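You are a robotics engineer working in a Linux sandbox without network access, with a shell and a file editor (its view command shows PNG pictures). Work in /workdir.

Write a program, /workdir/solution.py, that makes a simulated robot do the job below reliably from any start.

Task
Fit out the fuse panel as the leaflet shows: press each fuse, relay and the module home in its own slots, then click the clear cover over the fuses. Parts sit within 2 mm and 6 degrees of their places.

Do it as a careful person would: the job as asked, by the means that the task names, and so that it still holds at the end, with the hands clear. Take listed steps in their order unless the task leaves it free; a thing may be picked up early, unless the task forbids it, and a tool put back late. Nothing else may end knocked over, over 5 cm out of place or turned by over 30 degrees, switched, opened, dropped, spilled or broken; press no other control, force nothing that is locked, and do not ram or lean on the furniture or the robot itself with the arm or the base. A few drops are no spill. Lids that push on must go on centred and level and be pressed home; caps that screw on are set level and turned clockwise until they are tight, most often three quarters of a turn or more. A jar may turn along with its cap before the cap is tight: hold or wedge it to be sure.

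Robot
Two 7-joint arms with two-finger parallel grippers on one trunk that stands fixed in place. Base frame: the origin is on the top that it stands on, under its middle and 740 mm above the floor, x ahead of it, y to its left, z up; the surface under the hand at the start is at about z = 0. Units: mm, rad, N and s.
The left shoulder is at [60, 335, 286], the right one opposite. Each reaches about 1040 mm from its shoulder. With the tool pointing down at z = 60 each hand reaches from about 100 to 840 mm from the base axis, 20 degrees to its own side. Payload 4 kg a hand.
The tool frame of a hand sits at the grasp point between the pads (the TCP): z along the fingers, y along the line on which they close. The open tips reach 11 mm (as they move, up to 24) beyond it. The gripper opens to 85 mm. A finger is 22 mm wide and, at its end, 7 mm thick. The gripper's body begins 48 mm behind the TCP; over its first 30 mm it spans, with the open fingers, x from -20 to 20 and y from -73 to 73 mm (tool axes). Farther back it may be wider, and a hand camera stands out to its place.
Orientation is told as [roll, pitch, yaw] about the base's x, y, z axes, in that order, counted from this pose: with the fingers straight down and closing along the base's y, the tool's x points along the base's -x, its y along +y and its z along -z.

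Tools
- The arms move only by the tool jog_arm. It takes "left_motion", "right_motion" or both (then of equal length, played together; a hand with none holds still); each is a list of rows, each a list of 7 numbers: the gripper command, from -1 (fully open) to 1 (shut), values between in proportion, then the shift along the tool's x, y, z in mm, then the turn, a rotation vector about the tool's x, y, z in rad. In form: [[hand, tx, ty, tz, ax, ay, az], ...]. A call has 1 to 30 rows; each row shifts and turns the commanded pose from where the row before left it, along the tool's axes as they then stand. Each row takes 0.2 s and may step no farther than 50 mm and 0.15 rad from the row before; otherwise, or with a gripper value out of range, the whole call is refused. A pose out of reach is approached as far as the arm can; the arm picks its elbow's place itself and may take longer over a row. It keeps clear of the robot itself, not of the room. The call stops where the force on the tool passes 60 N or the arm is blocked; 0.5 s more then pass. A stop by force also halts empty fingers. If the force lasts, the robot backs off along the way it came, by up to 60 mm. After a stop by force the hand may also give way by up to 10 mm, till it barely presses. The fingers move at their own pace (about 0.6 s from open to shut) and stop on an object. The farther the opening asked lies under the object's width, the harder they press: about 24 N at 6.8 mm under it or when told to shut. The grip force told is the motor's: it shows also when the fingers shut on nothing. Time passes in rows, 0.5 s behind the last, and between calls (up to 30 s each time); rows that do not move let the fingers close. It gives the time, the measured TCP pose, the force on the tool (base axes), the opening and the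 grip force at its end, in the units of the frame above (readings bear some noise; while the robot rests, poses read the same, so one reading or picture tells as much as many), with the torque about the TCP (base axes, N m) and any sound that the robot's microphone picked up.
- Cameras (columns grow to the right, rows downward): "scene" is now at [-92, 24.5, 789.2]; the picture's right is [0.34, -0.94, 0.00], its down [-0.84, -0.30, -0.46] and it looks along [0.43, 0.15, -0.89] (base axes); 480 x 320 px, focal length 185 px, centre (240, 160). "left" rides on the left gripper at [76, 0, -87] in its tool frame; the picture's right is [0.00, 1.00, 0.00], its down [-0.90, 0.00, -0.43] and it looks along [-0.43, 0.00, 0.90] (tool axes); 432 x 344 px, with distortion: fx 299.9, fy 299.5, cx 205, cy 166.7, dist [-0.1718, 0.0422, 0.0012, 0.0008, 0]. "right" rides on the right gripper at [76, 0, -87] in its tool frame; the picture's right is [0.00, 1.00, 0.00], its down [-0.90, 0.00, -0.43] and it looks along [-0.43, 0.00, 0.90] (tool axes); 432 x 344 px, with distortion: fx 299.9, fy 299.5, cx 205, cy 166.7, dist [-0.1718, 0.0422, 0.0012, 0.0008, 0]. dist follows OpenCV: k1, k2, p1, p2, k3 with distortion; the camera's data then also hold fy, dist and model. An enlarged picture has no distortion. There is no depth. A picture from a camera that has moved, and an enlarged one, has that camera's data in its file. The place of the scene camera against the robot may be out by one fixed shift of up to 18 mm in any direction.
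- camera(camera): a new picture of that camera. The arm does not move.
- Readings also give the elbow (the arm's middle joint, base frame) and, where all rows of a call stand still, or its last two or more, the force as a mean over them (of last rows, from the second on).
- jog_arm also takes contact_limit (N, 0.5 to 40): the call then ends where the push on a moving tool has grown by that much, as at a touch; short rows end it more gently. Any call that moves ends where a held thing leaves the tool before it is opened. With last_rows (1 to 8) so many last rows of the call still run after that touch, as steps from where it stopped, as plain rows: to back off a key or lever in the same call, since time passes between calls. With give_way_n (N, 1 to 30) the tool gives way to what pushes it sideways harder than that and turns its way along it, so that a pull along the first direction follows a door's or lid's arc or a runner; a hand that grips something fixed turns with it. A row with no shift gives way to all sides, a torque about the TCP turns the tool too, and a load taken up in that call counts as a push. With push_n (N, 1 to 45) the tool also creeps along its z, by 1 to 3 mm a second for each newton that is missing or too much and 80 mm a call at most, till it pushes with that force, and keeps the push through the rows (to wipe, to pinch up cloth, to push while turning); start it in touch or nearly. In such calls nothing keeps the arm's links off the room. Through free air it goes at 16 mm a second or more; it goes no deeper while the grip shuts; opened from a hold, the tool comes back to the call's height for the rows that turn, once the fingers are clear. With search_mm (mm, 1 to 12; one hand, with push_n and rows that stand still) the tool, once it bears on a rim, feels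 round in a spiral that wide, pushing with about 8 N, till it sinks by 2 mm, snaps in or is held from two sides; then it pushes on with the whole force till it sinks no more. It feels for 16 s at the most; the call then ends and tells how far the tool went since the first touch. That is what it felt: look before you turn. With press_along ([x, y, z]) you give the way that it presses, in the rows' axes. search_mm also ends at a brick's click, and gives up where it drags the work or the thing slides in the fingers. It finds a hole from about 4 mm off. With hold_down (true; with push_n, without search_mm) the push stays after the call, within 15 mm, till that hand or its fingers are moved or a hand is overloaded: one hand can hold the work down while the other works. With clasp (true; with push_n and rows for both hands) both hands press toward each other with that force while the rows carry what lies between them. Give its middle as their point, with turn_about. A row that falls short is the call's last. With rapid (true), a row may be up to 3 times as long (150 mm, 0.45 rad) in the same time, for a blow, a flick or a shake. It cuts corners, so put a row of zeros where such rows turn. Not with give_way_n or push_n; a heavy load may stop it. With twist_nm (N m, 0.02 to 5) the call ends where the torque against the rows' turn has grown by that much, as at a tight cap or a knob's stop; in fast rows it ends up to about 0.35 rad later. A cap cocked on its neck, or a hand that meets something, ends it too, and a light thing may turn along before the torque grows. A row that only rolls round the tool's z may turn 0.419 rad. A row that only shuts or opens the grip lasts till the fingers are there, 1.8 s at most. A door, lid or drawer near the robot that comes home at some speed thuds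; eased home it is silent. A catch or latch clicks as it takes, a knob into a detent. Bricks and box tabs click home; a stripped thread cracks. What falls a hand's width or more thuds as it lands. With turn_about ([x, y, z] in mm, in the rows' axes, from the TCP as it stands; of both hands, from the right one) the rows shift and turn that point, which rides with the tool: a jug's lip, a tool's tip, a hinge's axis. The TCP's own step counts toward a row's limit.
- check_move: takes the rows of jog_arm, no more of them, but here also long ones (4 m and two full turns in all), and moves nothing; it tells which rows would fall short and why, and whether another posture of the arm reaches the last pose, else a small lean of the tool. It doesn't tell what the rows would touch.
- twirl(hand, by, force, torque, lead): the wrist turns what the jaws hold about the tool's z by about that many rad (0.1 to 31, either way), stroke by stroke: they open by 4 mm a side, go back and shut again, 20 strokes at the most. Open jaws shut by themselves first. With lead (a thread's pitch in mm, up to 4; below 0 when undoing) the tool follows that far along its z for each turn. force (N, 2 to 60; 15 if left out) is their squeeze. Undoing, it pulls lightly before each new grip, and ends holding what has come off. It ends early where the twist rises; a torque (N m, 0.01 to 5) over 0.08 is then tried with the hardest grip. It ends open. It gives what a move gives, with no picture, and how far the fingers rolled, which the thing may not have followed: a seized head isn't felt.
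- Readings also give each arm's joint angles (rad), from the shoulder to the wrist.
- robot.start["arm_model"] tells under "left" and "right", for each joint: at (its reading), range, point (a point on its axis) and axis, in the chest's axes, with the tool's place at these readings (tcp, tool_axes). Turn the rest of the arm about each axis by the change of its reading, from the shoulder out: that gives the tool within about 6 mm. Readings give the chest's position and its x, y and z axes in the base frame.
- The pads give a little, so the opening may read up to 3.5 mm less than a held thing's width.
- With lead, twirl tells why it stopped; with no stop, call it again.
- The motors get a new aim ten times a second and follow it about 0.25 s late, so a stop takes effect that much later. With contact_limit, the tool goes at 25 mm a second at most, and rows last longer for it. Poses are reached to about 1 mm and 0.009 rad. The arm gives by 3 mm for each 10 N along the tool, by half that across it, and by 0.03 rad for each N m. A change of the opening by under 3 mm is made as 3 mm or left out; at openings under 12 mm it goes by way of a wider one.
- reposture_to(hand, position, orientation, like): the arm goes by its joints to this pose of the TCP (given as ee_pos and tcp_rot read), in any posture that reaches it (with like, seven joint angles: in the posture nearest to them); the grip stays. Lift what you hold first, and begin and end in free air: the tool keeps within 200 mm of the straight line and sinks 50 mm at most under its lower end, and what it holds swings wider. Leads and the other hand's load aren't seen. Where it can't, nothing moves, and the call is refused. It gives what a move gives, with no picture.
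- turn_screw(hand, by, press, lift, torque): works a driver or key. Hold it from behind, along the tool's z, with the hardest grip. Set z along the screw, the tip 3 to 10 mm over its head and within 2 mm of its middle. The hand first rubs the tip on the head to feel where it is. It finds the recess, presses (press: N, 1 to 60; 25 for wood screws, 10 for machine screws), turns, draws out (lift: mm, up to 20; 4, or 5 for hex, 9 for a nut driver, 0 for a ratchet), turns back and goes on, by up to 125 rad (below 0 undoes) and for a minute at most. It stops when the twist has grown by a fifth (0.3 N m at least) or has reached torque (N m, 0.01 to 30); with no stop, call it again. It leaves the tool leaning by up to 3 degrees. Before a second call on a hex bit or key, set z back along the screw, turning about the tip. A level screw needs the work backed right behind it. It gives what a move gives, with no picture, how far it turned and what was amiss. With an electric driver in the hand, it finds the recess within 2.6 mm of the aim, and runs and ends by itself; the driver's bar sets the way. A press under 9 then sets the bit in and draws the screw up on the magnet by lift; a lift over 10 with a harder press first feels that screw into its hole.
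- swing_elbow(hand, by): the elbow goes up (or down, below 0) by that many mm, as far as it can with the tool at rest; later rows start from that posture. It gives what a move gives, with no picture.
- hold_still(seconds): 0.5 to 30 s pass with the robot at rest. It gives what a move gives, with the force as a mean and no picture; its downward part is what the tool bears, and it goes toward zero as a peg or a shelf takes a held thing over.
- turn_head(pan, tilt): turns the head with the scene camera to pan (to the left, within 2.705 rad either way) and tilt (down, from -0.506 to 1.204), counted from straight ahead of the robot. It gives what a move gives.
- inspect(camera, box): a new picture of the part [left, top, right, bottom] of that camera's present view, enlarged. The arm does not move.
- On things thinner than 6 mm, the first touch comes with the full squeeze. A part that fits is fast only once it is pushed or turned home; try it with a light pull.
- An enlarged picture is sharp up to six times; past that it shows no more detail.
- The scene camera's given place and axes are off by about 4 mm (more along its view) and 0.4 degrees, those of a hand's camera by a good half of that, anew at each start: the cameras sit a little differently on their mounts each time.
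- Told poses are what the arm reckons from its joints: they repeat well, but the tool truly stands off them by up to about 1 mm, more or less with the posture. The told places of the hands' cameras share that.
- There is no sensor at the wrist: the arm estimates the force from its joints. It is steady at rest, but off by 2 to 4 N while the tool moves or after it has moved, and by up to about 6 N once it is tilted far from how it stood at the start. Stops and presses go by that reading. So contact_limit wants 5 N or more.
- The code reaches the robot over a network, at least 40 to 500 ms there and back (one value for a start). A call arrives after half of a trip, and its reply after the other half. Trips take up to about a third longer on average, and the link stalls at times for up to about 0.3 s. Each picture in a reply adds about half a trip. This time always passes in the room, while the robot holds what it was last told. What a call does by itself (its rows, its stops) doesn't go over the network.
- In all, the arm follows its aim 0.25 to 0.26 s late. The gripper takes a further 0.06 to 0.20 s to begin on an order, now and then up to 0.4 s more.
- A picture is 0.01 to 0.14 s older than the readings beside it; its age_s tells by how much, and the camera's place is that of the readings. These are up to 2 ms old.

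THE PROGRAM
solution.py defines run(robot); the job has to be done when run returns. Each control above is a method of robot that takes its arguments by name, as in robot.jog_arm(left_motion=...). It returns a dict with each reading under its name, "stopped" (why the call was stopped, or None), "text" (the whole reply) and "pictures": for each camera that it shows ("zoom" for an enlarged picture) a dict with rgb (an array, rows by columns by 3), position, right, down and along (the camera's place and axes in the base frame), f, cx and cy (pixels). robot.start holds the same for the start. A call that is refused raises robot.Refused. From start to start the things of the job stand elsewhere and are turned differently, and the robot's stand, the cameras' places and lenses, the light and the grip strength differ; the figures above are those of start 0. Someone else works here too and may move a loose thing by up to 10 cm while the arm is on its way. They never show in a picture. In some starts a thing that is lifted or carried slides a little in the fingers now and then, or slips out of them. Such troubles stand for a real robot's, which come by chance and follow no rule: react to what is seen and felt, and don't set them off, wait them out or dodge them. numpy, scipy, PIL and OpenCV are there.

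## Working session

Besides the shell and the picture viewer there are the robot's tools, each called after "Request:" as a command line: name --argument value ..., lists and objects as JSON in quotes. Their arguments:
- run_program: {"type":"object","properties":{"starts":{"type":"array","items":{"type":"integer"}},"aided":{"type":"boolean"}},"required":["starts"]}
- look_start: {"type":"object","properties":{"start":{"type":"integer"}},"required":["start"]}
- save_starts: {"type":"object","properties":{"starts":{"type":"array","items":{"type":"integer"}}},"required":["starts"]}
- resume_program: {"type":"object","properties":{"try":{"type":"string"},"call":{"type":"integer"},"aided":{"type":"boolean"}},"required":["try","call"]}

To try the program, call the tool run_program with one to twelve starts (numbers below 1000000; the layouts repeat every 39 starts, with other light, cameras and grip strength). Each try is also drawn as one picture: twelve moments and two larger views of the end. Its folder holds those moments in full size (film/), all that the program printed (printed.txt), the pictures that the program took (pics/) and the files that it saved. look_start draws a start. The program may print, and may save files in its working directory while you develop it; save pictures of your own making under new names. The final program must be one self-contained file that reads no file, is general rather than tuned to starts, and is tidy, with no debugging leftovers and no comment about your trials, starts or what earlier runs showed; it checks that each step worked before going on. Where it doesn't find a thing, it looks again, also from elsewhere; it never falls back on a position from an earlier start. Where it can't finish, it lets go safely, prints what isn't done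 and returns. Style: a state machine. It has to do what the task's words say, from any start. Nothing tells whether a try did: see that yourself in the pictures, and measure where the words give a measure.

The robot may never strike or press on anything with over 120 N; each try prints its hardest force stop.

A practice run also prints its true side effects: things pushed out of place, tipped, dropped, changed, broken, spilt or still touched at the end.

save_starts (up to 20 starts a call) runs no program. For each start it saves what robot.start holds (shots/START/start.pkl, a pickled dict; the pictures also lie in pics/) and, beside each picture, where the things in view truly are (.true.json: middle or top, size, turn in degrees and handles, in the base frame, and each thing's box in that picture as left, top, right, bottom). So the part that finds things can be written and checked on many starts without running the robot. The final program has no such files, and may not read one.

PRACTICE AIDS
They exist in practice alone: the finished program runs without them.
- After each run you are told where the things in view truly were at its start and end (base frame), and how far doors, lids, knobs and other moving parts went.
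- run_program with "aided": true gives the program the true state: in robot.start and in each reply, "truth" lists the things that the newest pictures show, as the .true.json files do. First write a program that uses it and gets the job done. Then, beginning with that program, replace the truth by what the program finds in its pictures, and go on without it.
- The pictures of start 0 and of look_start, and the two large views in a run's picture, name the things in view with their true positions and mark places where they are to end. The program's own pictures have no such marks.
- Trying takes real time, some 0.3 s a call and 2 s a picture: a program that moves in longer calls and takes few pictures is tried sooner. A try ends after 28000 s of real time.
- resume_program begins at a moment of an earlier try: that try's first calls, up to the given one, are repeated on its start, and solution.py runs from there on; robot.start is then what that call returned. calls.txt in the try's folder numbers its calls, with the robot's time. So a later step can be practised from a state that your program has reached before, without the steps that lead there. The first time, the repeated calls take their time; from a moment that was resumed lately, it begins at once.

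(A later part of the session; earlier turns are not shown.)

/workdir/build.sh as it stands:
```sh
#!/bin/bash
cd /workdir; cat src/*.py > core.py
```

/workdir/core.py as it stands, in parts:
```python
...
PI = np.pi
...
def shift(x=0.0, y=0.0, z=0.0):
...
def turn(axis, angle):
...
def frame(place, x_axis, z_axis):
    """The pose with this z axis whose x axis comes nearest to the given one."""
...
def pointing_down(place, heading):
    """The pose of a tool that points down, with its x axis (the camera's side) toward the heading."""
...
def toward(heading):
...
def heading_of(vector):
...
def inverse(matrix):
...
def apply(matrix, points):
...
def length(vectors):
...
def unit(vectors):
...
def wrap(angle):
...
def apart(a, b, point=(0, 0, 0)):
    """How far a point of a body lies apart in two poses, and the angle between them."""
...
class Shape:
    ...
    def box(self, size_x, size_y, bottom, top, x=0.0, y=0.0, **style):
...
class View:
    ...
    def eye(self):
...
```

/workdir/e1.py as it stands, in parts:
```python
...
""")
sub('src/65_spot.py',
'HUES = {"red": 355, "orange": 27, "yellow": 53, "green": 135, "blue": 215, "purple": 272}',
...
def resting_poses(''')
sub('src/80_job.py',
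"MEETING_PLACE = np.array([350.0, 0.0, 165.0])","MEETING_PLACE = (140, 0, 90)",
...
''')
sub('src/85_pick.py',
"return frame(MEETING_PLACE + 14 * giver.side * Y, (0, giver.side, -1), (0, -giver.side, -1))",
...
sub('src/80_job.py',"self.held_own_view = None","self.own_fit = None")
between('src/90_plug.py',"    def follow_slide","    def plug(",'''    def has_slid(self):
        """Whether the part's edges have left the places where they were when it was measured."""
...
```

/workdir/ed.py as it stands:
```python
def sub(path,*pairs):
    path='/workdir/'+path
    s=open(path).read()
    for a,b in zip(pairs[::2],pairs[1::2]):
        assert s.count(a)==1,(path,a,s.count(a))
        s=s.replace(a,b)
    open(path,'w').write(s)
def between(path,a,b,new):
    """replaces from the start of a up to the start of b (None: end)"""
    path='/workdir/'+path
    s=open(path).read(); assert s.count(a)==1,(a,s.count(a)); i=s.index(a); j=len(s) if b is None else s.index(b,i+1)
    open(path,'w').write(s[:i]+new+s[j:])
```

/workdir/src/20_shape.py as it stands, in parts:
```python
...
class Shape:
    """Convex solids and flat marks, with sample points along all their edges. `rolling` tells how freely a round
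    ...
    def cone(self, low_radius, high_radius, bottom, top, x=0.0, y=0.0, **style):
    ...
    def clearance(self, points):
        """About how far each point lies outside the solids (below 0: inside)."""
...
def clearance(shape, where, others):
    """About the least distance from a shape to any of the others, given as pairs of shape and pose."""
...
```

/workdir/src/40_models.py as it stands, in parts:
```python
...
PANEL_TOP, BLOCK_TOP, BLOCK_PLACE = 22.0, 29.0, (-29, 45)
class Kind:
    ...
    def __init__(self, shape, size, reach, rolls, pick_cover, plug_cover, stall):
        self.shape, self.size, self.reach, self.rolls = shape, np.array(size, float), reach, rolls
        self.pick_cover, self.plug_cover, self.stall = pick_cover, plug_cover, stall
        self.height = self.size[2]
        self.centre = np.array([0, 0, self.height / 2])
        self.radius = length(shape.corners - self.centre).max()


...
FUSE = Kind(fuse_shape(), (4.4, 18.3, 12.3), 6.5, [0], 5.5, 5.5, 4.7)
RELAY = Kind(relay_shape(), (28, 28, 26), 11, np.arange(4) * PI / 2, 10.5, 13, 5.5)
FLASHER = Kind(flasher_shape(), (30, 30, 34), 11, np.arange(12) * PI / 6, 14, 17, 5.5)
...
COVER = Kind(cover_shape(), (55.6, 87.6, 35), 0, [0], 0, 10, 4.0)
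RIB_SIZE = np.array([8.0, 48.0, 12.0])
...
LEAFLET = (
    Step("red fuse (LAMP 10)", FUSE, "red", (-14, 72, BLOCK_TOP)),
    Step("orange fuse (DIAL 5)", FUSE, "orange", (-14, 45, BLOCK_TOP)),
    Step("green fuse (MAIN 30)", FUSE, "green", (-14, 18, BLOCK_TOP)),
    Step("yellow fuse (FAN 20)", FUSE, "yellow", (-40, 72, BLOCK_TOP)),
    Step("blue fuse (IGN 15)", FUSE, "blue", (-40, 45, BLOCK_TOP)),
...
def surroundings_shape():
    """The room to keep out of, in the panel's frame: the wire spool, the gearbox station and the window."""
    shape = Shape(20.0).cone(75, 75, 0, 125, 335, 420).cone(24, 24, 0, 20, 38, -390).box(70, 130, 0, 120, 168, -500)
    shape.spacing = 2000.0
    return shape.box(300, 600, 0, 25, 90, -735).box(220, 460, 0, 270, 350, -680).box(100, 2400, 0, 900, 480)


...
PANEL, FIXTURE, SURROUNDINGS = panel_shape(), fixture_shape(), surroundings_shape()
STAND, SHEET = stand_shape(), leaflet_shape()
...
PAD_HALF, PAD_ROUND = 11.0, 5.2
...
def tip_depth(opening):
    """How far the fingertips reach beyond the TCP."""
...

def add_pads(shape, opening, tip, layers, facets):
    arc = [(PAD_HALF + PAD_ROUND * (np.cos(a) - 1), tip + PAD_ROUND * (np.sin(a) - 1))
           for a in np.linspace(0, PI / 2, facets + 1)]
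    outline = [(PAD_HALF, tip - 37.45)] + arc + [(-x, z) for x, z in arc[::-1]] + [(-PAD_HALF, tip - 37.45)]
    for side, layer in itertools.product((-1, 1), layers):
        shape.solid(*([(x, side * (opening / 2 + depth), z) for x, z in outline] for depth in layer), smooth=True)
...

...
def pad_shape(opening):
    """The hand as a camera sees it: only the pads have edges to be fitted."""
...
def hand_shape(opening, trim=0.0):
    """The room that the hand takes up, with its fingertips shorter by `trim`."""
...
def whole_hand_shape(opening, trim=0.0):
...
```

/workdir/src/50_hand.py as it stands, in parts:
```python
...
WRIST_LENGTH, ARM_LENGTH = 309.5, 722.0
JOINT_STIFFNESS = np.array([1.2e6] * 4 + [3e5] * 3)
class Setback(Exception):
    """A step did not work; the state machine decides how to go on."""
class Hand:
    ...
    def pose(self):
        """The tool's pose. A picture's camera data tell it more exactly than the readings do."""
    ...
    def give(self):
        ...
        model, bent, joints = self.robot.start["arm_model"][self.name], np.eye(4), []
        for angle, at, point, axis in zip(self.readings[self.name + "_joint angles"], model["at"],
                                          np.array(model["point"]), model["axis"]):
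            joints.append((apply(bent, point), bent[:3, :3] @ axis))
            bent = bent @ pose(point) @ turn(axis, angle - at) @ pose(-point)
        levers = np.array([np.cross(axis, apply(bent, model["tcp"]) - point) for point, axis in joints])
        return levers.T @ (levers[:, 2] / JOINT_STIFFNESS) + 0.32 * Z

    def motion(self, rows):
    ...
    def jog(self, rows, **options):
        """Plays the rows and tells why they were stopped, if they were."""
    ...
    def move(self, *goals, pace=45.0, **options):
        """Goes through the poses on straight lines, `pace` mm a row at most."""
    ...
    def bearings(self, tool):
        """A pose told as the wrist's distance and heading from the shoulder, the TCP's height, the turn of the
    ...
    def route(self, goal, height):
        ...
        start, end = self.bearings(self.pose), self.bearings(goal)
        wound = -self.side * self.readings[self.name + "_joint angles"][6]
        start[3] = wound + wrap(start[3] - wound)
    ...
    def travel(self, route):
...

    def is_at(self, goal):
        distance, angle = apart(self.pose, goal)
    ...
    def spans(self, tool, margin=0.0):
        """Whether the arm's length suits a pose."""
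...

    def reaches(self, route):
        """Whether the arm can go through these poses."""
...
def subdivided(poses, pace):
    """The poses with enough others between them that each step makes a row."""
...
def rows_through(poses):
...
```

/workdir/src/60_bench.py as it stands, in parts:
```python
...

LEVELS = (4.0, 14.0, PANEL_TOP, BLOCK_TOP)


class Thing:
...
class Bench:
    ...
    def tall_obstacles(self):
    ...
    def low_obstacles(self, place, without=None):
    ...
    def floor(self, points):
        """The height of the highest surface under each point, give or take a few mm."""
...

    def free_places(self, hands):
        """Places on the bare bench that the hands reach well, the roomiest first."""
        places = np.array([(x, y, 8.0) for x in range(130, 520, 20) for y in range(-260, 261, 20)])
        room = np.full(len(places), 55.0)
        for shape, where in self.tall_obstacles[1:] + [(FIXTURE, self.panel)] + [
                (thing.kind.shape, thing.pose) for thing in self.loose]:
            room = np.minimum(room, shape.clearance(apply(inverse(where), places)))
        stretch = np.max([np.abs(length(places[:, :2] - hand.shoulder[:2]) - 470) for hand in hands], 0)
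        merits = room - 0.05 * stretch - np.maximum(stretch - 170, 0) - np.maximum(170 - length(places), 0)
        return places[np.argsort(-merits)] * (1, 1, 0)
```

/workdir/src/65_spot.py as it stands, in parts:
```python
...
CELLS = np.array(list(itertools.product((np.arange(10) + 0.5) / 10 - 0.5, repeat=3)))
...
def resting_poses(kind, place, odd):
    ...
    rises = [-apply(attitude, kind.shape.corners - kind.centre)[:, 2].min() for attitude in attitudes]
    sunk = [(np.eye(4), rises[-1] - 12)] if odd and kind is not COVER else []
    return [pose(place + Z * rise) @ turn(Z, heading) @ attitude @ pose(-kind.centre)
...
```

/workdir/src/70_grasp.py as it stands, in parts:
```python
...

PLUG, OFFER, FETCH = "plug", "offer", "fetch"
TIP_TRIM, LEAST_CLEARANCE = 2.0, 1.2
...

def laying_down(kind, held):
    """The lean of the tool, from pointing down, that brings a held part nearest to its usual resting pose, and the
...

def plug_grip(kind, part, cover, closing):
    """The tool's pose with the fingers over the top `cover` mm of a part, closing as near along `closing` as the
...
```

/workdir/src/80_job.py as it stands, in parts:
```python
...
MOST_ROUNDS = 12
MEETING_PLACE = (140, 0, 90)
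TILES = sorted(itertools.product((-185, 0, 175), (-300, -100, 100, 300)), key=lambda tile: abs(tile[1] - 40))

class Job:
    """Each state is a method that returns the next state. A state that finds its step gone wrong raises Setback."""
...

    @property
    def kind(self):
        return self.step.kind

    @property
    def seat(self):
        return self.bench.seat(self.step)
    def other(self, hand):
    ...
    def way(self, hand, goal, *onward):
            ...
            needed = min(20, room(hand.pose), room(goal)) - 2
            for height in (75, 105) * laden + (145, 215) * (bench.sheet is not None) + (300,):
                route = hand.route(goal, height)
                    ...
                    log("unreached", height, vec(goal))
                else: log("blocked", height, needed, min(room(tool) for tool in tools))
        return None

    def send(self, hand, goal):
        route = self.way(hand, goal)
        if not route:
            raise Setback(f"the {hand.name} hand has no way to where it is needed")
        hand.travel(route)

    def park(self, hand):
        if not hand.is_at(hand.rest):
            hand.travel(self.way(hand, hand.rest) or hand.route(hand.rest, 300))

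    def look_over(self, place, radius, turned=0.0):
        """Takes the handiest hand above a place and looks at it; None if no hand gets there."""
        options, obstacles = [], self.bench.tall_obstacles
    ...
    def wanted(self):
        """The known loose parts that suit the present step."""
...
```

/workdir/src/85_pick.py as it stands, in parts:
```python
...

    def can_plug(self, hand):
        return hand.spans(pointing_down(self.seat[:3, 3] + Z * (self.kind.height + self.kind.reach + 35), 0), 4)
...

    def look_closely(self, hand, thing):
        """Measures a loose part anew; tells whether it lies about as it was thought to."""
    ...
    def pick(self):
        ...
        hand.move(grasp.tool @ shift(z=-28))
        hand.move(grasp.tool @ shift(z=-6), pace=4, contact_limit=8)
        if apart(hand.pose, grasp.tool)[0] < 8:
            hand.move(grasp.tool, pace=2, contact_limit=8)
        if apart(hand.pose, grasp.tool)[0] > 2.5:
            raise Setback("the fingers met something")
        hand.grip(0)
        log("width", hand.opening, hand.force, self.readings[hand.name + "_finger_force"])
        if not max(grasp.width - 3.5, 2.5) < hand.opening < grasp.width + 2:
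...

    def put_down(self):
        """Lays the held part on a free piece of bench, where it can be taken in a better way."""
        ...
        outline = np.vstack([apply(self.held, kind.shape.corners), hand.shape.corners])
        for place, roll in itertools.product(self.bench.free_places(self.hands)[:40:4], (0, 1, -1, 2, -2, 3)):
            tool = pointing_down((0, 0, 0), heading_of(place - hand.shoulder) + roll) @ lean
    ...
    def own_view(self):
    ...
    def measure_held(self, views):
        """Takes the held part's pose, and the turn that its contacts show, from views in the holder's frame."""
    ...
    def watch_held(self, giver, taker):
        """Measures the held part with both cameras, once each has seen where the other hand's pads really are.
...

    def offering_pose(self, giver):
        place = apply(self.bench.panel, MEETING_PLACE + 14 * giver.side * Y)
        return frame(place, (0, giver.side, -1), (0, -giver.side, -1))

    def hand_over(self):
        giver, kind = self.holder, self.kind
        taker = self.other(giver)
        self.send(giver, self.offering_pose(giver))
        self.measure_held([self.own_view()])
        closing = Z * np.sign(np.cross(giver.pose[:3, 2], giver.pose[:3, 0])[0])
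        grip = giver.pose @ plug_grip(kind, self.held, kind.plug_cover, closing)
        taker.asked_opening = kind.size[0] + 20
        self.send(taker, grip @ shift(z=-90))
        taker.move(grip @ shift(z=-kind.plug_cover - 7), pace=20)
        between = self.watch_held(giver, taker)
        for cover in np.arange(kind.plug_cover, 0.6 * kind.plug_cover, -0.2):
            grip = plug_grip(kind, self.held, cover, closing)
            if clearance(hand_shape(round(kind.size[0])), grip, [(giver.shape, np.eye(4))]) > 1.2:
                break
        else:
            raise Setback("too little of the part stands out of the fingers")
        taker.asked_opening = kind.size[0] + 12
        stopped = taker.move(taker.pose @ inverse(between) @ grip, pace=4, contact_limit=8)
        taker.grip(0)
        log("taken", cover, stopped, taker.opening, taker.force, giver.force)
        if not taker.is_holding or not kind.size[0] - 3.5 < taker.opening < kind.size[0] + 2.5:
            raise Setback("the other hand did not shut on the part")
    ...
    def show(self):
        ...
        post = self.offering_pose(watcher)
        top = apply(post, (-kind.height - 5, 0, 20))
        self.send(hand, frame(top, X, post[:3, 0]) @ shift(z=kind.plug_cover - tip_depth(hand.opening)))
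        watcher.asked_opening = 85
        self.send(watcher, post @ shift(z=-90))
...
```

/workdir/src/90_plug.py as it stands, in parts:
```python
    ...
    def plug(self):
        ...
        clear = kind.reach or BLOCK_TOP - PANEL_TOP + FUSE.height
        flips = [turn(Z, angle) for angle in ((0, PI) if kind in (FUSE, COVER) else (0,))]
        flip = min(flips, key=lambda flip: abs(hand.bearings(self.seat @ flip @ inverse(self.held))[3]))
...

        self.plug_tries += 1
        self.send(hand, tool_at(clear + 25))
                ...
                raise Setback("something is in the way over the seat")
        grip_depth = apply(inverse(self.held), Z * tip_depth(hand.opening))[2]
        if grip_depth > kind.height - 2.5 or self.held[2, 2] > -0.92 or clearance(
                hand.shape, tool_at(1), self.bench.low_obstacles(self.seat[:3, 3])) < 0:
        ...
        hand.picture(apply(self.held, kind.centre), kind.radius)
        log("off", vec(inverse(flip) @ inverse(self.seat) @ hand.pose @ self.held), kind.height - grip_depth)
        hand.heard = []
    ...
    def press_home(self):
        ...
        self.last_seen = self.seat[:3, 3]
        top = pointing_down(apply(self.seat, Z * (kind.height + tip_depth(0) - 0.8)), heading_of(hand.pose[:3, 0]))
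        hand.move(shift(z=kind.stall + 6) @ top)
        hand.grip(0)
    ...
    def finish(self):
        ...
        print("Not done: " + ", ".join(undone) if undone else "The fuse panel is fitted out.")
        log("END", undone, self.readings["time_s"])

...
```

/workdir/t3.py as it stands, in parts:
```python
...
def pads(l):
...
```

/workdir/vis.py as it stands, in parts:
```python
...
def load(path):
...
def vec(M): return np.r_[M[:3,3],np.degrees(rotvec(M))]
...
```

```bash
cd /workdir && cat > e2.py <<'E'
from ed import *
# --- models
sub('src/40_models.py',
'''        self.centre = np.array([0, 0, self.height / 2])
''','''        self.centre = np.array([0, 0, self.height / 2])
        self.flips = [turn(Z, angle) for angle in ((0, PI) if len(rolls) == 1 else (0,))]
''',
'''    shape = Shape(20.0).cone(75, 75, 0, 125, 335, 420).cone(24, 24, 0, 20, 38, -390).box(70, 130, 0, 120, 168, -500)
    shape.spacing = 2000.0
    return shape.box(300, 600, 0, 25, 90, -735).box(220, 460, 0, 270, 350, -680).box(100, 2400, 0, 900, 480)
''','''    shape = Shape(12.0).cone(75, 75, 0, 125, 335, 420).box(32, 84, 0, 116, 168, -490).box(50, 110, 0, 25, 168, -490)
    for radius, x, y in ((24, 38, -390), (20, 83, -455), (27, -7, -460)):
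        shape.cone(radius, radius, 0, 20, x, y)
    shape.spacing = 2000.0
    return shape.box(300, 520, 0, 25, 90, -775).box(220, 460, 0, 270, 350, -680).box(100, 2400, 0, 900, 480)
''',
'''def add_pads(''','''def fingertip(opening, lean):
    """The tool's pose in a frame that lies under its lowest point, z down, when it leans about its closing line."""
    foot = np.clip(-10 * lean, PAD_ROUND - PAD_HALF, PAD_HALF - PAD_ROUND)
    overhang = (PAD_HALF - PAD_ROUND - abs(foot)) * abs(np.sin(lean)) + PAD_ROUND * (1 - np.cos(lean))
    return shift(z=-overhang) @ turn(Y, lean) @ shift(-foot, 0, -tip_depth(opening))


def add_pads(''')
# --- hand
sub('src/50_hand.py',
"        return levers.T @ (levers[:, 2] / JOINT_STIFFNESS) + 0.32 * Z\n",
"        return levers.T @ (levers[:, 2] / JOINT_STIFFNESS) + 0.16 * (Z + self.pose[2, 2] * self.pose[:3, 2])\n",
'''        for angle, at, point, axis in zip(self.readings[self.name + "_joint angles"], model["at"],
                                          np.array(model["point"]), model["axis"]):
''','''        for angle, at, point, axis in zip(self.joints, model["at"], np.array(model["point"]), model["axis"]):
''',
'''    @property
    def opening(self):''','''    @property
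    def joints(self):
        return np.array(self.readings[self.name + "_joint angles"])

    @property
    def opening(self):''',
'''-self.side * self.readings[self.name + "_joint angles"][6]''','''-self.side * self.joints[6]''',
'''    def is_at(self, goal):''','''    def untwist(self):
        """Brings the arm back to its usual posture, elbow up and wrist bent down, while the tool stays where it is."""
        if self.joints[5] < 0 or np.abs(wrap(self.joints[[2, 4]])).max() > 1.2:
            log("untwist", self.name, self.joints)
            start = self.robot.start[self.name + "_joint angles"]
            like = [float(angle) for angle in (self.joints[0], start[1], 0, start[3], 0, start[5], 0)]
            self.readings.update(self.robot.reposture_to(
                hand=self.name, position=list(self.readings[self.name + "_ee_pos"]),
                orientation=list(self.readings[self.name + "_tcp_rot"]), like=like))
            self.sighted = None
            log("untwisted", self.joints)

    def is_at(self, goal):''',
'''    def reaches(self, route):''','''    def strain(self, tool):
        """How near a pose takes the arm to being stretched out or folded up (0 to 1)."""
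        return abs(length(apply(tool, -WRIST_LENGTH * Z) - self.shoulder) - 470) / 250

    def reaches(self, route):''')
# --- spot
sub('src/65_spot.py',"if odd and kind is not COVER else []","if odd and kind is not COVER and place[2] > 10 else []")
# --- grasp
between('src/70_grasp.py','PLUG, OFFER, FETCH =','def laying_down','''PLUG, OFFER, FETCH, DRAG = "plug", "offer", "fetch", "drag"
TIP_TRIM, LEAST_CLEARANCE = 2.0, 1.2
MOST_LEAN = 0.85
PLUG_LEANS = (0, 0.25, -0.25, 0.4, -0.4)


class Grasp:
    """A way to take a part: to plug it in as it is held, to offer it to the other hand, or only to fetch it."""

    def __init__(self, purpose, tool, width, handle, back, cost):
        self.purpose, self.tool, self.width, self.cost = purpose, tool, width, cost
        self.handle, self.back, self.opening = handle, back, 0.0

    @property
    def share(self):
        """How much of the piece that is gripped lies between the pads."""
        inside = apply(inverse(self.tool), self.handle)
        beyond = np.column_stack([np.abs(inside[:, 0]) - PAD_HALF, inside[:, 2] - tip_depth(self.width)])
        return (length(np.maximum(beyond + PAD_ROUND, 0)) < PAD_ROUND).mean()

    def fit_in(self, thing, obstacles):
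        """Draws the hand back and narrows it till it touches nothing else; tells whether a hold is left."""
        if self.purpose == DRAG:
            return clearance(whole_hand_shape(0), self.tool, obstacles) >= LEAST_CLEARANCE
        while self.share >= 0.17:
            room = clearance(whole_hand_shape(round(self.width), TIP_TRIM), self.tool, obstacles)
            for play in (12, 7, 4.5) if room >= LEAST_CLEARANCE else ():
                room = clearance(whole_hand_shape(round(self.width + play), TIP_TRIM), self.tool,
                                 obstacles + [(thing.kind.shape, thing.pose)])
                if room >= LEAST_CLEARANCE:
                    self.opening = self.width + play
                    return True
            self.tool = pose(self.back * np.clip(LEAST_CLEARANCE + 0.05 - room, 0.3, 2)) @ self.tool
        return False


def grasps_of(thing):
    """All the ways to take a part, whatever stands round it."""
    kind, where = thing.kind, thing.pose
    upright = where[2, 2] > 0.8
    if kind is FLASHER and abs(where[2, 2]) < 0.7:
        where = where @ turn(Z, heading_of(where[2, :2]))
    size = RIB_SIZE if kind is COVER and upright else kind.size
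    centre = Z * (kind.height - size[2] / 2)
    axes, handle, found = where[:3, :3].T, apply(where, centre + CELLS * size), []
    for closing, facing in itertools.product(range(3), (1, -1)):
        down = max({0, 1, 2} - {closing}, key=lambda index: abs(axes[index, 2]))
        side = 3 - closing - down
        contacts = kind.reach * (closing == 2)
        width = size[closing] + contacts
        if abs(axes[closing, 2]) > 0.5 or width > 70:
            continue
        square = frame(apply(where, centre - Z * contacts / 2), facing * axes[side],
                       -np.sign(axes[down, 2]) * axes[down])
        depth = min(size[down] / 2 + 1.5, 9)
        ways = [(FETCH, along * size[side], depth, lean, 5 + 2 * abs(along) + 6 * (contacts > 0) + width / 50)
                for along in ((0, 0.5, -0.5, 0.9, -0.9) if kind is FUSE else (0, 0.3, -0.3))
                for lean in (0, 0.3, -0.3, 0.6, -0.6)]
        any_side = kind in (RELAY, FLASHER)
        if upright and (closing == 0 or any_side):
            ways += [(PLUG, 0, kind.plug_cover - size[2] / 2 + 3 * abs(lean), lean, 0) for lean in PLUG_LEANS]
        if side == 2 and facing == -1 and kind is not COVER and (closing == 1 or any_side):
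            along = kind.height / 2 - kind.pick_cover + PAD_HALF
            ways += [(OFFER, along - 10 * lean, depth, lean, 1) for lean in (0, 0.2, -0.2)]
        for purpose, along, depth, lean, cost in ways:
            tool = square @ shift(along, 0, depth) @ fingertip(width, lean)
            if tool[2, 2] < -0.7:
                awry = laying_down(kind, inverse(tool) @ where)[1] if purpose == FETCH else 0
                cost += 3 * abs(lean) + 2 * (lean < -0.5) + 5 * awry
                found.append(Grasp(purpose, tool, width, handle, -square[:3, 2], cost))
    return found + drags_of(thing)


def drags_of(thing):
    """The ways to set the shut fingertips on a part, to drag it out of a tight place."""
    body = apply(thing.pose, thing.kind.centre + CELLS * thing.kind.size / 0.9)
    found = []
    for heading, lean, along in itertools.product(np.arange(12) * PI / 6, (0, 0.3, 0.6), (0, 6, -6)):
        place = thing.place + along * toward(heading)
        place[2] = body[length(body[:, :2] - place[:2]) < 9, 2].max(initial=thing.place[2])
        tool = pointing_down(place, heading) @ fingertip(0, lean)
        found.append(Grasp(DRAG, tool, 0, body, Z, 9 + lean + abs(along) / 6))
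    return found


''')
between('src/70_grasp.py','def plug_grip',None,'''def plug_grip(kind, part, cover, closing, lean):
    """The tool's pose with the fingers over the top `cover` mm of a part, closing as near along `closing` as the
    part's sides allow."""
    sides = {RELAY: (X, Y, -X, -Y), FLASHER: (closing @ part[:3, :3] * (1, 1, 0),)}.get(kind, (X, -X))
    side = max((part[:3, :3] @ unit(side) for side in sides), key=lambda side: side @ closing)
    square = frame(apply(part, Z * (kind.height - cover)), np.cross(side, -part[:3, 2]), -part[:3, 2])
    return square @ fingertip(kind.size[0], lean)
''')
# --- bench
between('src/60_bench.py','    def free_places',None,'''    def free_places(self, hands):
        """Places on the bare bench that the hands reach well, the roomiest first."""
        places = apply(self.panel, list(itertools.product(range(-150, 190, 20), range(-340, 341, 20), [8.0])))
        room = np.full(len(places), 55.0)
        for shape, where in self.tall_obstacles[1:] + [(FIXTURE, self.panel)] + [
                (thing.kind.shape, thing.pose) for thing in self.loose]:
            room = np.minimum(room, shape.clearance(apply(inverse(where), places)))
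        stretch = np.max([np.abs(length(places[:, :2] - hand.shoulder[:2]) - 470) for hand in hands], 0)
        merits = (room - 0.03 * length(places - apply(self.panel, MEETING_PLACE)) - np.maximum(stretch - 170, 0)
                  - np.maximum(170 - length(places), 0))
        return places[np.argsort(-merits)] * (1, 1, 0)

    def ways_out(self, thing):
        """The level shifts by which a part can be dragged without running into anything, the roomiest end first."""
        low, corners = self.low_obstacles(thing.place, thing), apply(thing.pose, thing.kind.shape.corners) + 1.5 * Z
        ring = np.array([(thing.kind.radius + gap) * toward(angle) for gap in (0, 8, 16, 24)
                         for angle in np.arange(12) * PI / 6])
        tall, found = self.tall_obstacles[1:] + [(STAND, shift(z=-200))], []

        def room(points, obstacles):
            return np.min([shape.clearance(apply(inverse(where), points)) for shape, where in obstacles], 0)

        for heading in np.arange(16) * PI / 8:
            for distance in range(5, 81, 5):
                way = distance * toward(heading)
                if room(corners + way, low + tall).min() < min(0, room(corners, low + tall).min()) - 0.3:
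                    break
                end = (thing.place + way)[None]
                crowding = (room(end * (1, 1, 0) + ring + (self.floor(end)[0] + 2) * Z, low + tall) < 0).mean()
                found.append((100 * crowding - 0.3 * min(room(end, tall)[0], 100) + 0.05 * distance, way))
        return [way for _, way in sorted(found, key=lambda entry: entry[0]) if length(way) > 14]
''')
sub('src/60_bench.py',"LEVELS = (4.0, 14.0, PANEL_TOP, BLOCK_TOP)\n","LEVELS = (4.0, 14.0, PANEL_TOP, BLOCK_TOP)\nMEETING_PLACE = np.array([130.0, 0.0, 95.0])\n")
# --- job
sub('src/80_job.py',"MEETING_PLACE = (140, 0, 90)\n","",
"(75, 105) * laden + (145, 215)","(75, 95, 115) * laden + (145, 215)",
'''                else: log("blocked", height, needed, min(room(tool) for tool in tools))
''','',
'''        route = self.way(hand, goal)
        if not route:
            raise''','''        route = self.way(hand, goal)
        if not route:
            self.park(hand)
            route = self.way(hand, goal)
        if not route:
            raise''',
'''hand.route(hand.rest, 300))

    def look_over''','''hand.route(hand.rest, 300))
            hand.untwist()

    def look_over''')
between('src/85_pick.py','    def can_plug','    def look_closely','''    def seatings(self, hand, held):
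        """The part's poses in its seat that the hand reaches while holding it so, the handiest first."""
        seats = [self.seat @ flip for flip in self.kind.flips]
        seats = [seat for seat in seats
                 if all(hand.spans(shift(z=height) @ seat @ inverse(held), 4) for height in (0, self.kind.reach + 45))]
        return sorted(seats, key=lambda seat: abs(hand.bearings(seat @ inverse(held))[3]))

    def plug_lean(self, taker, held):
        """The least lean of the taker's grip with which it reaches the seat, for a part that the giver holds so."""
        for lean in PLUG_LEANS:
            grip = plug_grip(self.kind, held, self.kind.plug_cover, taker.side * Z, lean)
            seats = self.seatings(taker, inverse(grip) @ held)
            if seats and (not lean or abs(taker.bearings(seats[0] @ inverse(held) @ grip)[3]) < 2.4):
                return lean
        return None

    def suits(self, hand, grasp, thing):
        """Whether a hand can carry a grasp through to its purpose."""
        held = inverse(grasp.tool) @ thing.pose
        if grasp.purpose == OFFER and self.plug_lean(self.other(hand), held) is None:
            return False
        return hand.spans(grasp.tool) and (grasp.purpose != PLUG or bool(self.seatings(hand, held)))

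    def approach(self):
        """Chooses a grasp and goes to just above it."""
        options = [(grasp.cost + hand.strain(grasp.tool) ** 2, hand, grasp, thing) for thing in self.wanted()
                   for grasp in grasps_of(thing) for hand in self.hands if self.suits(hand, grasp, thing)]
        for _, hand, grasp, thing in sorted(options, key=lambda option: option[0]):
            if not grasp.fit_in(thing, self.bench.obstacles(thing.place, thing)):
                continue
            if any(np.dot(apart(grasp.tool, tool), (1, 20)) < 5 for tool in self.failed_grasps):
                continue
            self.park(self.other(hand))
            hand.asked_opening = min(85, max(grasp.opening + 14, 40))
            route = self.way(hand, grasp.tool @ shift(z=-70), grasp.tool)
            if route:
                self.thing, self.grasp, self.holder, self.last_seen = thing, grasp, hand, thing.place
                log("grasp", hand.name, grasp.purpose, grasp.cost, grasp.width, grasp.opening, grasp.share)
                hand.travel(route)
                return self.pick
        self.thing = self.wanted()[0]
        self.last_seen, self.failed_grasps = self.thing.place, []
        raise Setback("there is no way to take the part")

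''')
sub('src/85_pick.py',
'''        hand.move(grasp.tool @ shift(z=-6), pace=4, contact_limit=8)
''','''        hand.move(grasp.tool @ shift(z=-6), pace=4, contact_limit=8)
        if grasp.purpose == DRAG:
            self.grasp = grasp
            return self.drag
''',
'''        log("width", hand.opening, hand.force, self.readings[hand.name + "_finger_force"])''',
'''        log("width", hand.opening, hand.force, self.readings[hand.name + "_finger_force"], vec(inverse(grasp.tool) @ hand.pose)[:3], hand.joints)''',
'''    def put_down(self):''','''    def drag(self):
        """Presses lightly on the part with the fingertips and draws it into the open."""
        thing, hand, tool = self.thing, self.holder, self.grasp.tool
        obstacles = self.bench.obstacles(thing.place, thing)
        for way in self.bench.ways_out(thing):
            tools = subdivided([tool, pose(way) @ tool], 5)
            if hand.spans(tools[-1]) and all(clearance(whole_hand_shape(0), on, obstacles) > 0.8 for on in tools):
                log("drag", way)
                hand.move(shift(z=-4) @ tool, pace=2, contact_limit=5)
                hand.jog([np.zeros(6)] * 3 + rows_through(subdivided([tool, tools[-1]], 3)), push_n=6)
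                hand.move(shift(z=45) @ hand.pose, pace=10)
                self.bench.loose.remove(thing)
                self.last_seen = thing.place + way
                return self.choose
        raise Setback("there is no room to drag the part")

    def put_down(self):''',
'''        for place, roll in itertools.product(self.bench.free_places(self.hands)[:40:4], (0, 1, -1, 2, -2, 3)):''',
'''        plugger = min(self.hands, key=lambda hand: hand.strain(pointing_down(self.seat[:3, 3] + 40 * Z, 0)))
        places = self.bench.free_places([hand, plugger if kind is COVER else self.other(plugger)])
        for place, roll in itertools.product(places[:40:4], (0, 1, -1, 2, -2, 3)):''')
between('src/85_pick.py','    def offering_pose','        taker.asked_opening = kind.size[0] + 12','''    def offering_pose(self, giver):
        """The hands meet at a right angle, both leaning back a little, which keeps their wrists well bent."""
        place = apply(self.bench.panel, MEETING_PLACE + 14 * giver.side * Y)
        return pose(place) @ turn(Y, 0.4) @ frame((0, 0, 0), (0, giver.side, -1), (0, -giver.side, -1))

    def hand_over(self):
        giver, kind = self.holder, self.kind
        taker = self.other(giver)
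        closing, lean = taker.side * Z, self.plug_lean(taker, self.held) or 0
        askew = heading_of(plug_grip(kind, self.held, kind.plug_cover, closing, lean)[:3, 2])
        self.send(giver, self.offering_pose(giver) @ turn(Z, -askew))
        self.measure_held([self.own_view()])
        most_cover = kind.plug_cover + 4 * abs(lean)
        grip = giver.pose @ plug_grip(kind, self.held, most_cover, closing, lean)
        taker.asked_opening = kind.size[0] + 20
        self.send(taker, grip @ shift(z=-90))
        taker.move(grip @ shift(z=-most_cover - 7), pace=20)
        log("meet", lean, giver.joints, taker.joints)
        between = self.watch_held(giver, taker)
        for cover in np.arange(most_cover, 0.6 * most_cover, -0.2):
            grip = plug_grip(kind, self.held, cover, closing, lean)
            if clearance(hand_shape(round(kind.size[0])), grip, [(giver.shape, np.eye(4))]) > 1.2:
                break
        else:
            raise Setback("too little of the part stands out of the fingers")
''')
sub('src/85_pick.py',
'''        top = apply(post, (-kind.height - 5, 0, 20))
        self.send(hand, frame(top, X, post[:3, 0]) @ shift(z=kind.plug_cover - tip_depth(hand.opening)))
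''','''        tips = post @ frame((kind.plug_cover - kind.height - 5, 0, 20), hand.side * Y, X)
        self.send(hand, tips @ shift(z=-tip_depth(hand.opening)))
''')
between('src/90_plug.py','        flips = [turn','        self.plug_tries += 1','''        seats = self.seatings(hand, self.held)
        if not seats:
            raise Setback("the hand does not reach the seat with the part held so")
        flip = inverse(self.seat) @ seats[0]

        def tool_at(height):
            return self.seat @ shift(z=height) @ flip @ inverse(self.held)

''')
sub('src/90_plug.py',
"grip_depth = apply(inverse(self.held), Z * tip_depth(hand.opening))[2]","grip_depth = apply(inverse(self.held), hand.shape.corners)[:, 2].min()",
"self.held[2, 2] > -0.92","self.held[2, 2] > -0.8",
"kind.height - grip_depth)","kind.height - grip_depth, hand.joints)",
'''        top = pointing_down(apply(self.seat, Z * (kind.height + tip_depth(0) - 0.8)), heading_of(hand.pose[:3, 0]))
''','''        top = pointing_down(apply(self.seat, Z * (kind.height - 0.8)), heading_of(hand.pose[:3, 0]))
        top = top @ fingertip(0, np.arcsin(hand.pose[2, 0]))
''',
'''        log("END", undone, self.readings["time_s"])''','''        log("END", undone, self.readings["time_s"], [(t["name"], t["centre"][2]) for t in self.robot.truth.values() if "cover" in t["name"]])''')
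E
python e2.py && ./build.sh && cp dev_main.py solution.py && python - <<'E'
from vis import *
for lean in (0,.25,-.25,.4,.6,-.6):
    t=fingertip(5,lean); c=apply(t,pad_shape(5).corners); i=c[:,2].argmax(); print(lean,c[i], (pointing_down((0,0,0),0)@t)[2,0])
st=pickle.load(open('shots/2/start.pkl','rb')); print(st['arm_model']['left']['range'])
class R: start=st
J=Job(R); J.bench.panel=pose((274,338,0))
for g in J.hands:
    P=J.offering_pose(g); t=J.other(g)
    print(g.name,P[:3,:3].T, np.sign(np.cross(P[:3,2],P[:3,0])[0]))
    held=frame((10,0,20),Z,-X)
    G=P@plug_grip(FUSE,held,5,t.side*Z,0); print('taker x',G[:3,0],'z',G[:3,2]); print('show',(P@frame((0,0,0),t.side*Y,X))[:3,0])
    for st in LEAFLET[:6]:
        J.step=st; print(J.plug_lean(t,held),end=' ')
    print()
E
```

```text
0 [ 5.8 -2.6  0. ] 0.0
0.25 [-4.55 -2.6  -0.  ] 0.24740395925452294
-0.25 [ 4.55 -2.6  -0.  ] -0.24740395925452294
0.4 [-4.32 -2.6  -0.04] 0.38941834230865047
0.6 [-2.54 -2.6  -0.02] 0.5646424733950353
-0.6 [ 2.54 -2.6  -0.02] -0.5646424733950353
[[-3.05433, 3.05433], [-2.19911, 2.19911], [-3.05433, 3.05433], [0.03491, 2.53073], [-3.05433, 3.05433], [-2.04204, 2.04204], [-3.05433, 3.05433]]
left [[-0.28  0.71 -0.65]
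 [ 0.92  0.   -0.39]
 [-0.28 -0.71 -0.65]] 1.0
taker x [-0.92  0.    0.39] z [-0.28  0.71 -0.65]
show [-0.92  0.    0.39]
0.25 0.25 0.25 0.25 0.25 0.25 
right [[-0.28 -0.71 -0.65]
 [-0.92  0.    0.39]
 [-0.28  0.71 -0.65]] -1.0
taker x [-0.92  0.    0.39] z [-0.28 -0.71 -0.65]
show [-0.92  0.    0.39]
0.25 0.4 0.4 -0.4 None None 
```

```bash
cd /workdir && cat > e3.py <<'E'
from ed import *
sub('src/85_pick.py',"self.kind.plug_cover, taker.side * Z, lean","self.kind.plug_cover, -taker.side * Z, lean",
"closing, lean = taker.side * Z,","closing, lean = giver.side * Z,",
"hand.side * Y, X)","watcher.side * Y, X)")
between('src/85_pick.py','    def suits','        for _, hand, grasp, thing in sorted','''    def effort(self, hand, grasp, thing):
        """What it takes a hand to carry a grasp through to its purpose; None if it can't."""
        held = inverse(grasp.tool) @ thing.pose
        if not hand.spans(grasp.tool) or grasp.purpose == PLUG and not self.seatings(hand, held):
            return None
        lean = self.plug_lean(self.other(hand), held) if grasp.purpose == OFFER else 0
        return None if lean is None else grasp.cost + hand.strain(grasp.tool) ** 2 + 4 * abs(lean)

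    def approach(self):
        """Chooses a grasp and goes to just above it."""
        options = [(self.effort(hand, grasp, thing), hand, grasp, thing) for thing in self.wanted()
                   for grasp in grasps_of(thing) for hand in self.hands]
        options = [option for option in options if option[0] is not None]
''')
E
python e3.py && ./build.sh && python -c "import core"
```

```text
(no output)
```

Request:
run_program --starts '[2,4,7,14]' --aided true

```text
start 2: the program ran to its end; ended at 699 s after 396 calls; force stops 0; side effects: none; picture: runs/022_start2/film.png
truly, at the start (base frame, mm): green fuse middle [369.0, 376.0, 2.0], turned -158.0 degrees; yellow fuse middle [357.0, 438.0, 2.0], turned 82.0 degrees; blue fuse middle [455.0, 449.0, 2.0], turned 116.0 degrees; black relay middle [279.0, 25.0, 14.0], turned 12.0 degrees; blue relay middle [396.0, 300.0, 14.0], turned -153.0 degrees; black relay middle [208.0, 0.0, 14.0], turned -164.0 degrees; flasher relay middle [142.0, 123.0, 15.0], turned 160.0 degrees; ignition module middle [451.0, 167.0, 12.0], turned 99.0 degrees; input shaft middle [442.0, -125.0, 59.0], turned -90.0 degrees; red banded input gear middle [312.0, -52.0, 10.0], turned -90.0 degrees; ignition holder middle [377.0, 148.0, 7.0], turned -90.0 degrees; output shaft middle [442.0, -179.0, 59.0], turned -90.0 degrees; relay holder middle [264.0, 138.0, 7.0], turned -90.0 degrees; yellow banded input gear middle [357.0, -117.0, 10.0], turned -90.0 degrees; fuse holder middle [268.0, 533.0, 7.0], turned -90.0 degrees; blue banded input gear middle [267.0, -122.0, 10.0], turned -90.0 degrees
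truly, at the end (base frame, mm): orange fuse middle [477.0, 59.0, 9.0], turned -75.0 degrees; green fuse middle [369.0, 376.0, 2.0], turned -158.0 degrees; yellow fuse middle [357.0, 438.0, 2.0], turned 82.0 degrees; blue fuse middle [455.0, 449.0, 2.0], turned 116.0 degrees; black relay middle [279.0, 25.0, 14.0], turned 12.0 degrees; blue relay middle [396.0, 300.0, 14.0], turned -165.0 degrees; black relay middle [208.0, 0.0, 14.0], turned -164.0 degrees; flasher relay middle [142.0, 123.0, 15.0], turned 160.0 degrees; ignition module middle [451.0, 167.0, 12.0], turned 99.0 degrees; fuse holder middle [268.0, 533.0, 7.0], turned -91.0 degrees; yellow banded output gear middle [272.0, -612.0, 10.0], turned -90.0 degrees; blue banded output gear middle [267.0, -507.0, 10.0], turned -90.0 degrees; white banded output gear middle [372.0, -517.0, 10.0], turned -90.0 degrees; bearing plate middle [462.0, -536.0, 6.0], turned -90.0 degrees
red fuse (LAMP 10): the left hand did not get where it was sent (stopped in row 26 (left hand): the held thing left the tool; the commanded pose is now the measured one)
red fuse (LAMP 10): the left hand did not get where it was sent (stopped in row 22 (left hand): the held thing left the tool; the commanded pose is now the measured one)
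orange fuse (DIAL 5): the left hand did not get where it was sent (stopped in row 7 (left hand): the held thing left the tool; the commanded pose is now the measured one)
orange fuse (DIAL 5): there is no free place for the part
orange fuse (DIAL 5): there is no free place for the part
orange fuse (DIAL 5): there is no free place for the part
orange fuse (DIAL 5): there is no free place for the part
orange fuse (DIAL 5): there is no free place for the part
orange fuse (DIAL 5): there is no free place for the part
orange fuse (DIAL 5): there is no free place for the part
orange fuse (DIAL 5): there is no free place for the part
Not done: orange fuse (DIAL 5), green fuse (MAIN 30), yellow fuse (FAN 20), blue fuse (IGN 15), purple fuse (TAIL 3), black relay (START), blue relay (BEAM), black relay (HORN), ignition module, flasher relay, fuse cover

start 4: the program ran to its end; ended at 1107 s after 801 calls; force stops 0; side effects: none; picture: runs/022_start4/film.png
truly, at the start (base frame, mm): red fuse middle [358.0, 293.0, 2.0], turned -28.0 degrees; green fuse middle [250.0, 204.0, 6.0], turned -128.0 degrees; purple fuse middle [87.0, 96.0, 2.0], turned 67.0 degrees; black relay middle [84.0, -39.0, 14.0], turned 50.0 degrees; blue relay middle [327.0, -190.0, 14.0], turned -87.0 degrees; black relay middle [55.0, -142.0, 14.0], turned 51.0 degrees; flasher relay middle [401.0, 3.0, 15.0], turned -115.0 degrees; ignition module middle [317.0, 77.0, 12.0], turned 85.0 degrees; fuse cover middle [350.0, 193.0, 18.0], turned 73.0 degrees; ignition holder middle [327.0, -102.0, 7.0], turned -90.0 degrees; relay holder middle [214.0, -112.0, 7.0], turned -90.0 degrees; fuse panel leaflet middle [552.0, 135.0, 133.0], turned -88.0 degrees; input shaft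 middle [392.0, -375.0, 59.0], turned -90.0 degrees; red banded input gear middle [262.0, -302.0, 10.0], turned -90.0 degrees; fuse holder middle [218.0, 283.0, 7.0], turned -90.0 degrees
truly, at the end (base frame, mm): red fuse middle [210.0, 160.0, 32.0], turned 90.0 degrees; orange fuse middle [210.0, 133.0, 32.0], turned 90.0 degrees; green fuse middle [210.0, 106.0, 32.0], turned 90.0 degrees; yellow fuse middle [184.0, 160.0, 32.0], turned 90.0 degrees; blue fuse middle [184.0, 133.0, 32.0], turned 90.0 degrees; black relay middle [257.0, 68.0, 30.0], turned -90.0 degrees; blue relay middle [257.0, 114.0, 30.0], turned -90.0 degrees; black relay middle [257.0, 160.0, 30.0], turned -90.0 degrees; flasher relay middle [257.0, 18.0, 34.0], turned -90.0 degrees; ignition module middle [199.0, 32.0, 39.0], turned -90.0 degrees; fuse cover middle [195.0, 133.0, 40.0], turned 90.0 degrees; output shaft middle [392.0, -429.0, 59.0], turned -90.0 degrees; large knurled nut middle [382.0, -517.0, 8.0], turned 180.0 degrees; input shaft middle [392.0, -375.0, 59.0], turned -90.0 degrees; ball bearing middle [297.0, -447.0, 5.0], turned -90.0 degrees; ball bearing middle [222.0, -447.0, 5.0], turned -90.0 degrees
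The fuse panel is fitted out.

start 7: the program ran to its end; ended at 1401 s after 1035 calls; force stops 0; side effects: none; picture: runs/022_start7/film.png
truly, at the start (base frame, mm): red fuse middle [224.0, 126.0, 2.0], turned -45.0 degrees; orange fuse middle [367.0, -267.0, 2.0], turned -171.0 degrees; green fuse middle [372.0, 16.0, 2.0], turned -52.0 degrees; yellow fuse middle [379.0, -85.0, 2.0], turned -142.0 degrees; blue fuse middle [21.0, -140.0, 2.0], turned 3.0 degrees; black relay middle [83.0, -219.0, 14.0], turned -76.0 degrees; blue relay middle [406.0, -223.0, 14.0], turned 90.0 degrees; black relay middle [311.0, -219.0, 14.0], turned 22.0 degrees; flasher relay middle [304.0, -286.0, 15.0], turned -151.0 degrees; ignition module middle [314.0, -401.0, 31.0], turned -86.0 degrees; fuse cover middle [371.0, 114.0, 18.0], turned 18.0 degrees; ignition holder middle [314.0, -401.0, 7.0], turned -86.0 degrees; input shaft middle [392.0, -675.0, 59.0], turned -90.0 degrees; red banded input gear middle [262.0, -602.0, 10.0], turned -90.0 degrees; output shaft middle [392.0, -729.0, 59.0], turned -90.0 degrees; relay holder middle [214.0, -412.0, 7.0], turned -90.0 degrees
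truly, at the end (base frame, mm): red fuse middle [210.0, -140.0, 32.0], turned 90.0 degrees; orange fuse middle [210.0, -167.0, 32.0], turned 90.0 degrees; green fuse middle [210.0, -194.0, 32.0], turned 90.0 degrees; yellow fuse middle [184.0, -140.0, 32.0], turned 90.0 degrees; blue fuse middle [184.0, -167.0, 32.0], turned 90.0 degrees; purple fuse middle [184.0, -194.0, 32.0], turned 90.0 degrees; black relay middle [257.0, -140.0, 30.0], turned -90.0 degrees; blue relay middle [257.0, -186.0, 30.0], turned -90.0 degrees; black relay middle [257.0, -232.0, 30.0], turned -90.0 degrees; flasher relay middle [257.0, -282.0, 34.0], turned -90.0 degrees; ignition module middle [199.0, -268.0, 39.0], turned -90.0 degrees; fuse cover middle [195.0, -167.0, 40.0], turned -90.0 degrees; input shaft middle [392.0, -675.0, 59.0], turned -90.0 degrees; output shaft middle [392.0, -729.0, 59.0], turned -90.0 degrees; red banded input gear middle [262.0, -602.0, 10.0], turned -90.0 degrees; yellow banded input gear middle [307.0, -667.0, 10.0], turned -90.0 degrees
black relay (HORN): the part is no longer there
flasher relay: the fingers did not shut on the part
flasher relay: the fingers did not shut on the part
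The fuse panel is fitted out.

start 14: the program ran to its end; ended at 1478 s after 1023 calls; force stops 0; side effects: none; picture: runs/022_start14/film.png
truly, at the start (base frame, mm): red fuse middle [395.0, 453.0, 2.0], turned 115.0 degrees; orange fuse middle [466.0, 290.0, 2.0], turned 121.0 degrees; green fuse middle [485.0, 224.0, 2.0], turned -10.0 degrees; blue fuse middle [246.0, 92.0, 18.0], turned 90.0 degrees; black relay middle [174.0, -184.0, 14.0], turned -169.0 degrees; blue relay middle [430.0, 33.0, 14.0], turned 37.0 degrees; black relay middle [381.0, 157.0, 14.0], turned 143.0 degrees; flasher relay middle [372.0, 65.0, 15.0], turned -176.0 degrees; ignition module middle [461.0, 149.0, 12.0], turned 99.0 degrees; fuse cover middle [390.0, 266.0, 18.0], turned 45.0 degrees; ignition holder middle [377.0, -52.0, 7.0], turned -90.0 degrees; relay holder middle [264.0, -62.0, 7.0], turned -90.0 degrees; fuse panel leaflet middle [623.0, 168.0, 133.0], turned -94.0 degrees; red banded input gear middle [312.0, -252.0, 10.0], turned -90.0 degrees; fuse holder middle [268.0, 333.0, 7.0], turned -90.0 degrees; input shaft middle [442.0, -325.0, 59.0], turned -90.0 degrees
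truly, at the end (base frame, mm): red fuse middle [260.0, 210.0, 32.0], turned 90.0 degrees; orange fuse middle [260.0, 183.0, 32.0], turned 90.0 degrees; green fuse middle [260.0, 156.0, 32.0], turned 90.0 degrees; blue fuse middle [234.0, 183.0, 32.0], turned 90.0 degrees; purple fuse middle [234.0, 156.0, 32.0], turned 90.0 degrees; black relay middle [307.0, 210.0, 30.0], turned -90.0 degrees; blue relay middle [307.0, 164.0, 30.0], turned -90.0 degrees; black relay middle [307.0, 118.0, 30.0], turned -90.0 degrees; flasher relay middle [307.0, 68.0, 34.0], turned -90.0 degrees; ignition module middle [249.0, 82.0, 39.0], turned -90.0 degrees; fuse cover middle [245.0, 183.0, 40.0], turned 90.0 degrees; output shaft middle [442.0, -379.0, 59.0], turned -90.0 degrees; blue banded output gear middle [267.0, -707.0, 10.0], turned -90.0 degrees; large knurled nut middle [432.0, -467.0, 8.0], turned 180.0 degrees; white banded output gear middle [372.0, -717.0, 10.0], turned -90.0 degrees; ball bearing middle [347.0, -397.0, 5.0], turned -90.0 degrees
red fuse (LAMP 10): the part is no longer there
blue fuse (IGN 15): the part sits badly in the fingers
blue fuse (IGN 15): the left hand did not get where it was sent (stopped in row 19 (left hand): the held thing left the tool; the commanded pose is now the measured one)
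blue relay (BEAM): the left hand did not get where it was sent (stopped in row 10 (left hand): the held thing left the tool; the commanded pose is now the measured one)
ignition module: the other hand did not shut on the part
flasher relay: the fingers did not shut on the part
flasher relay: the fingers did not shut on the part
flasher relay: the fingers did not shut on the part
The fuse panel is fitted out.
```

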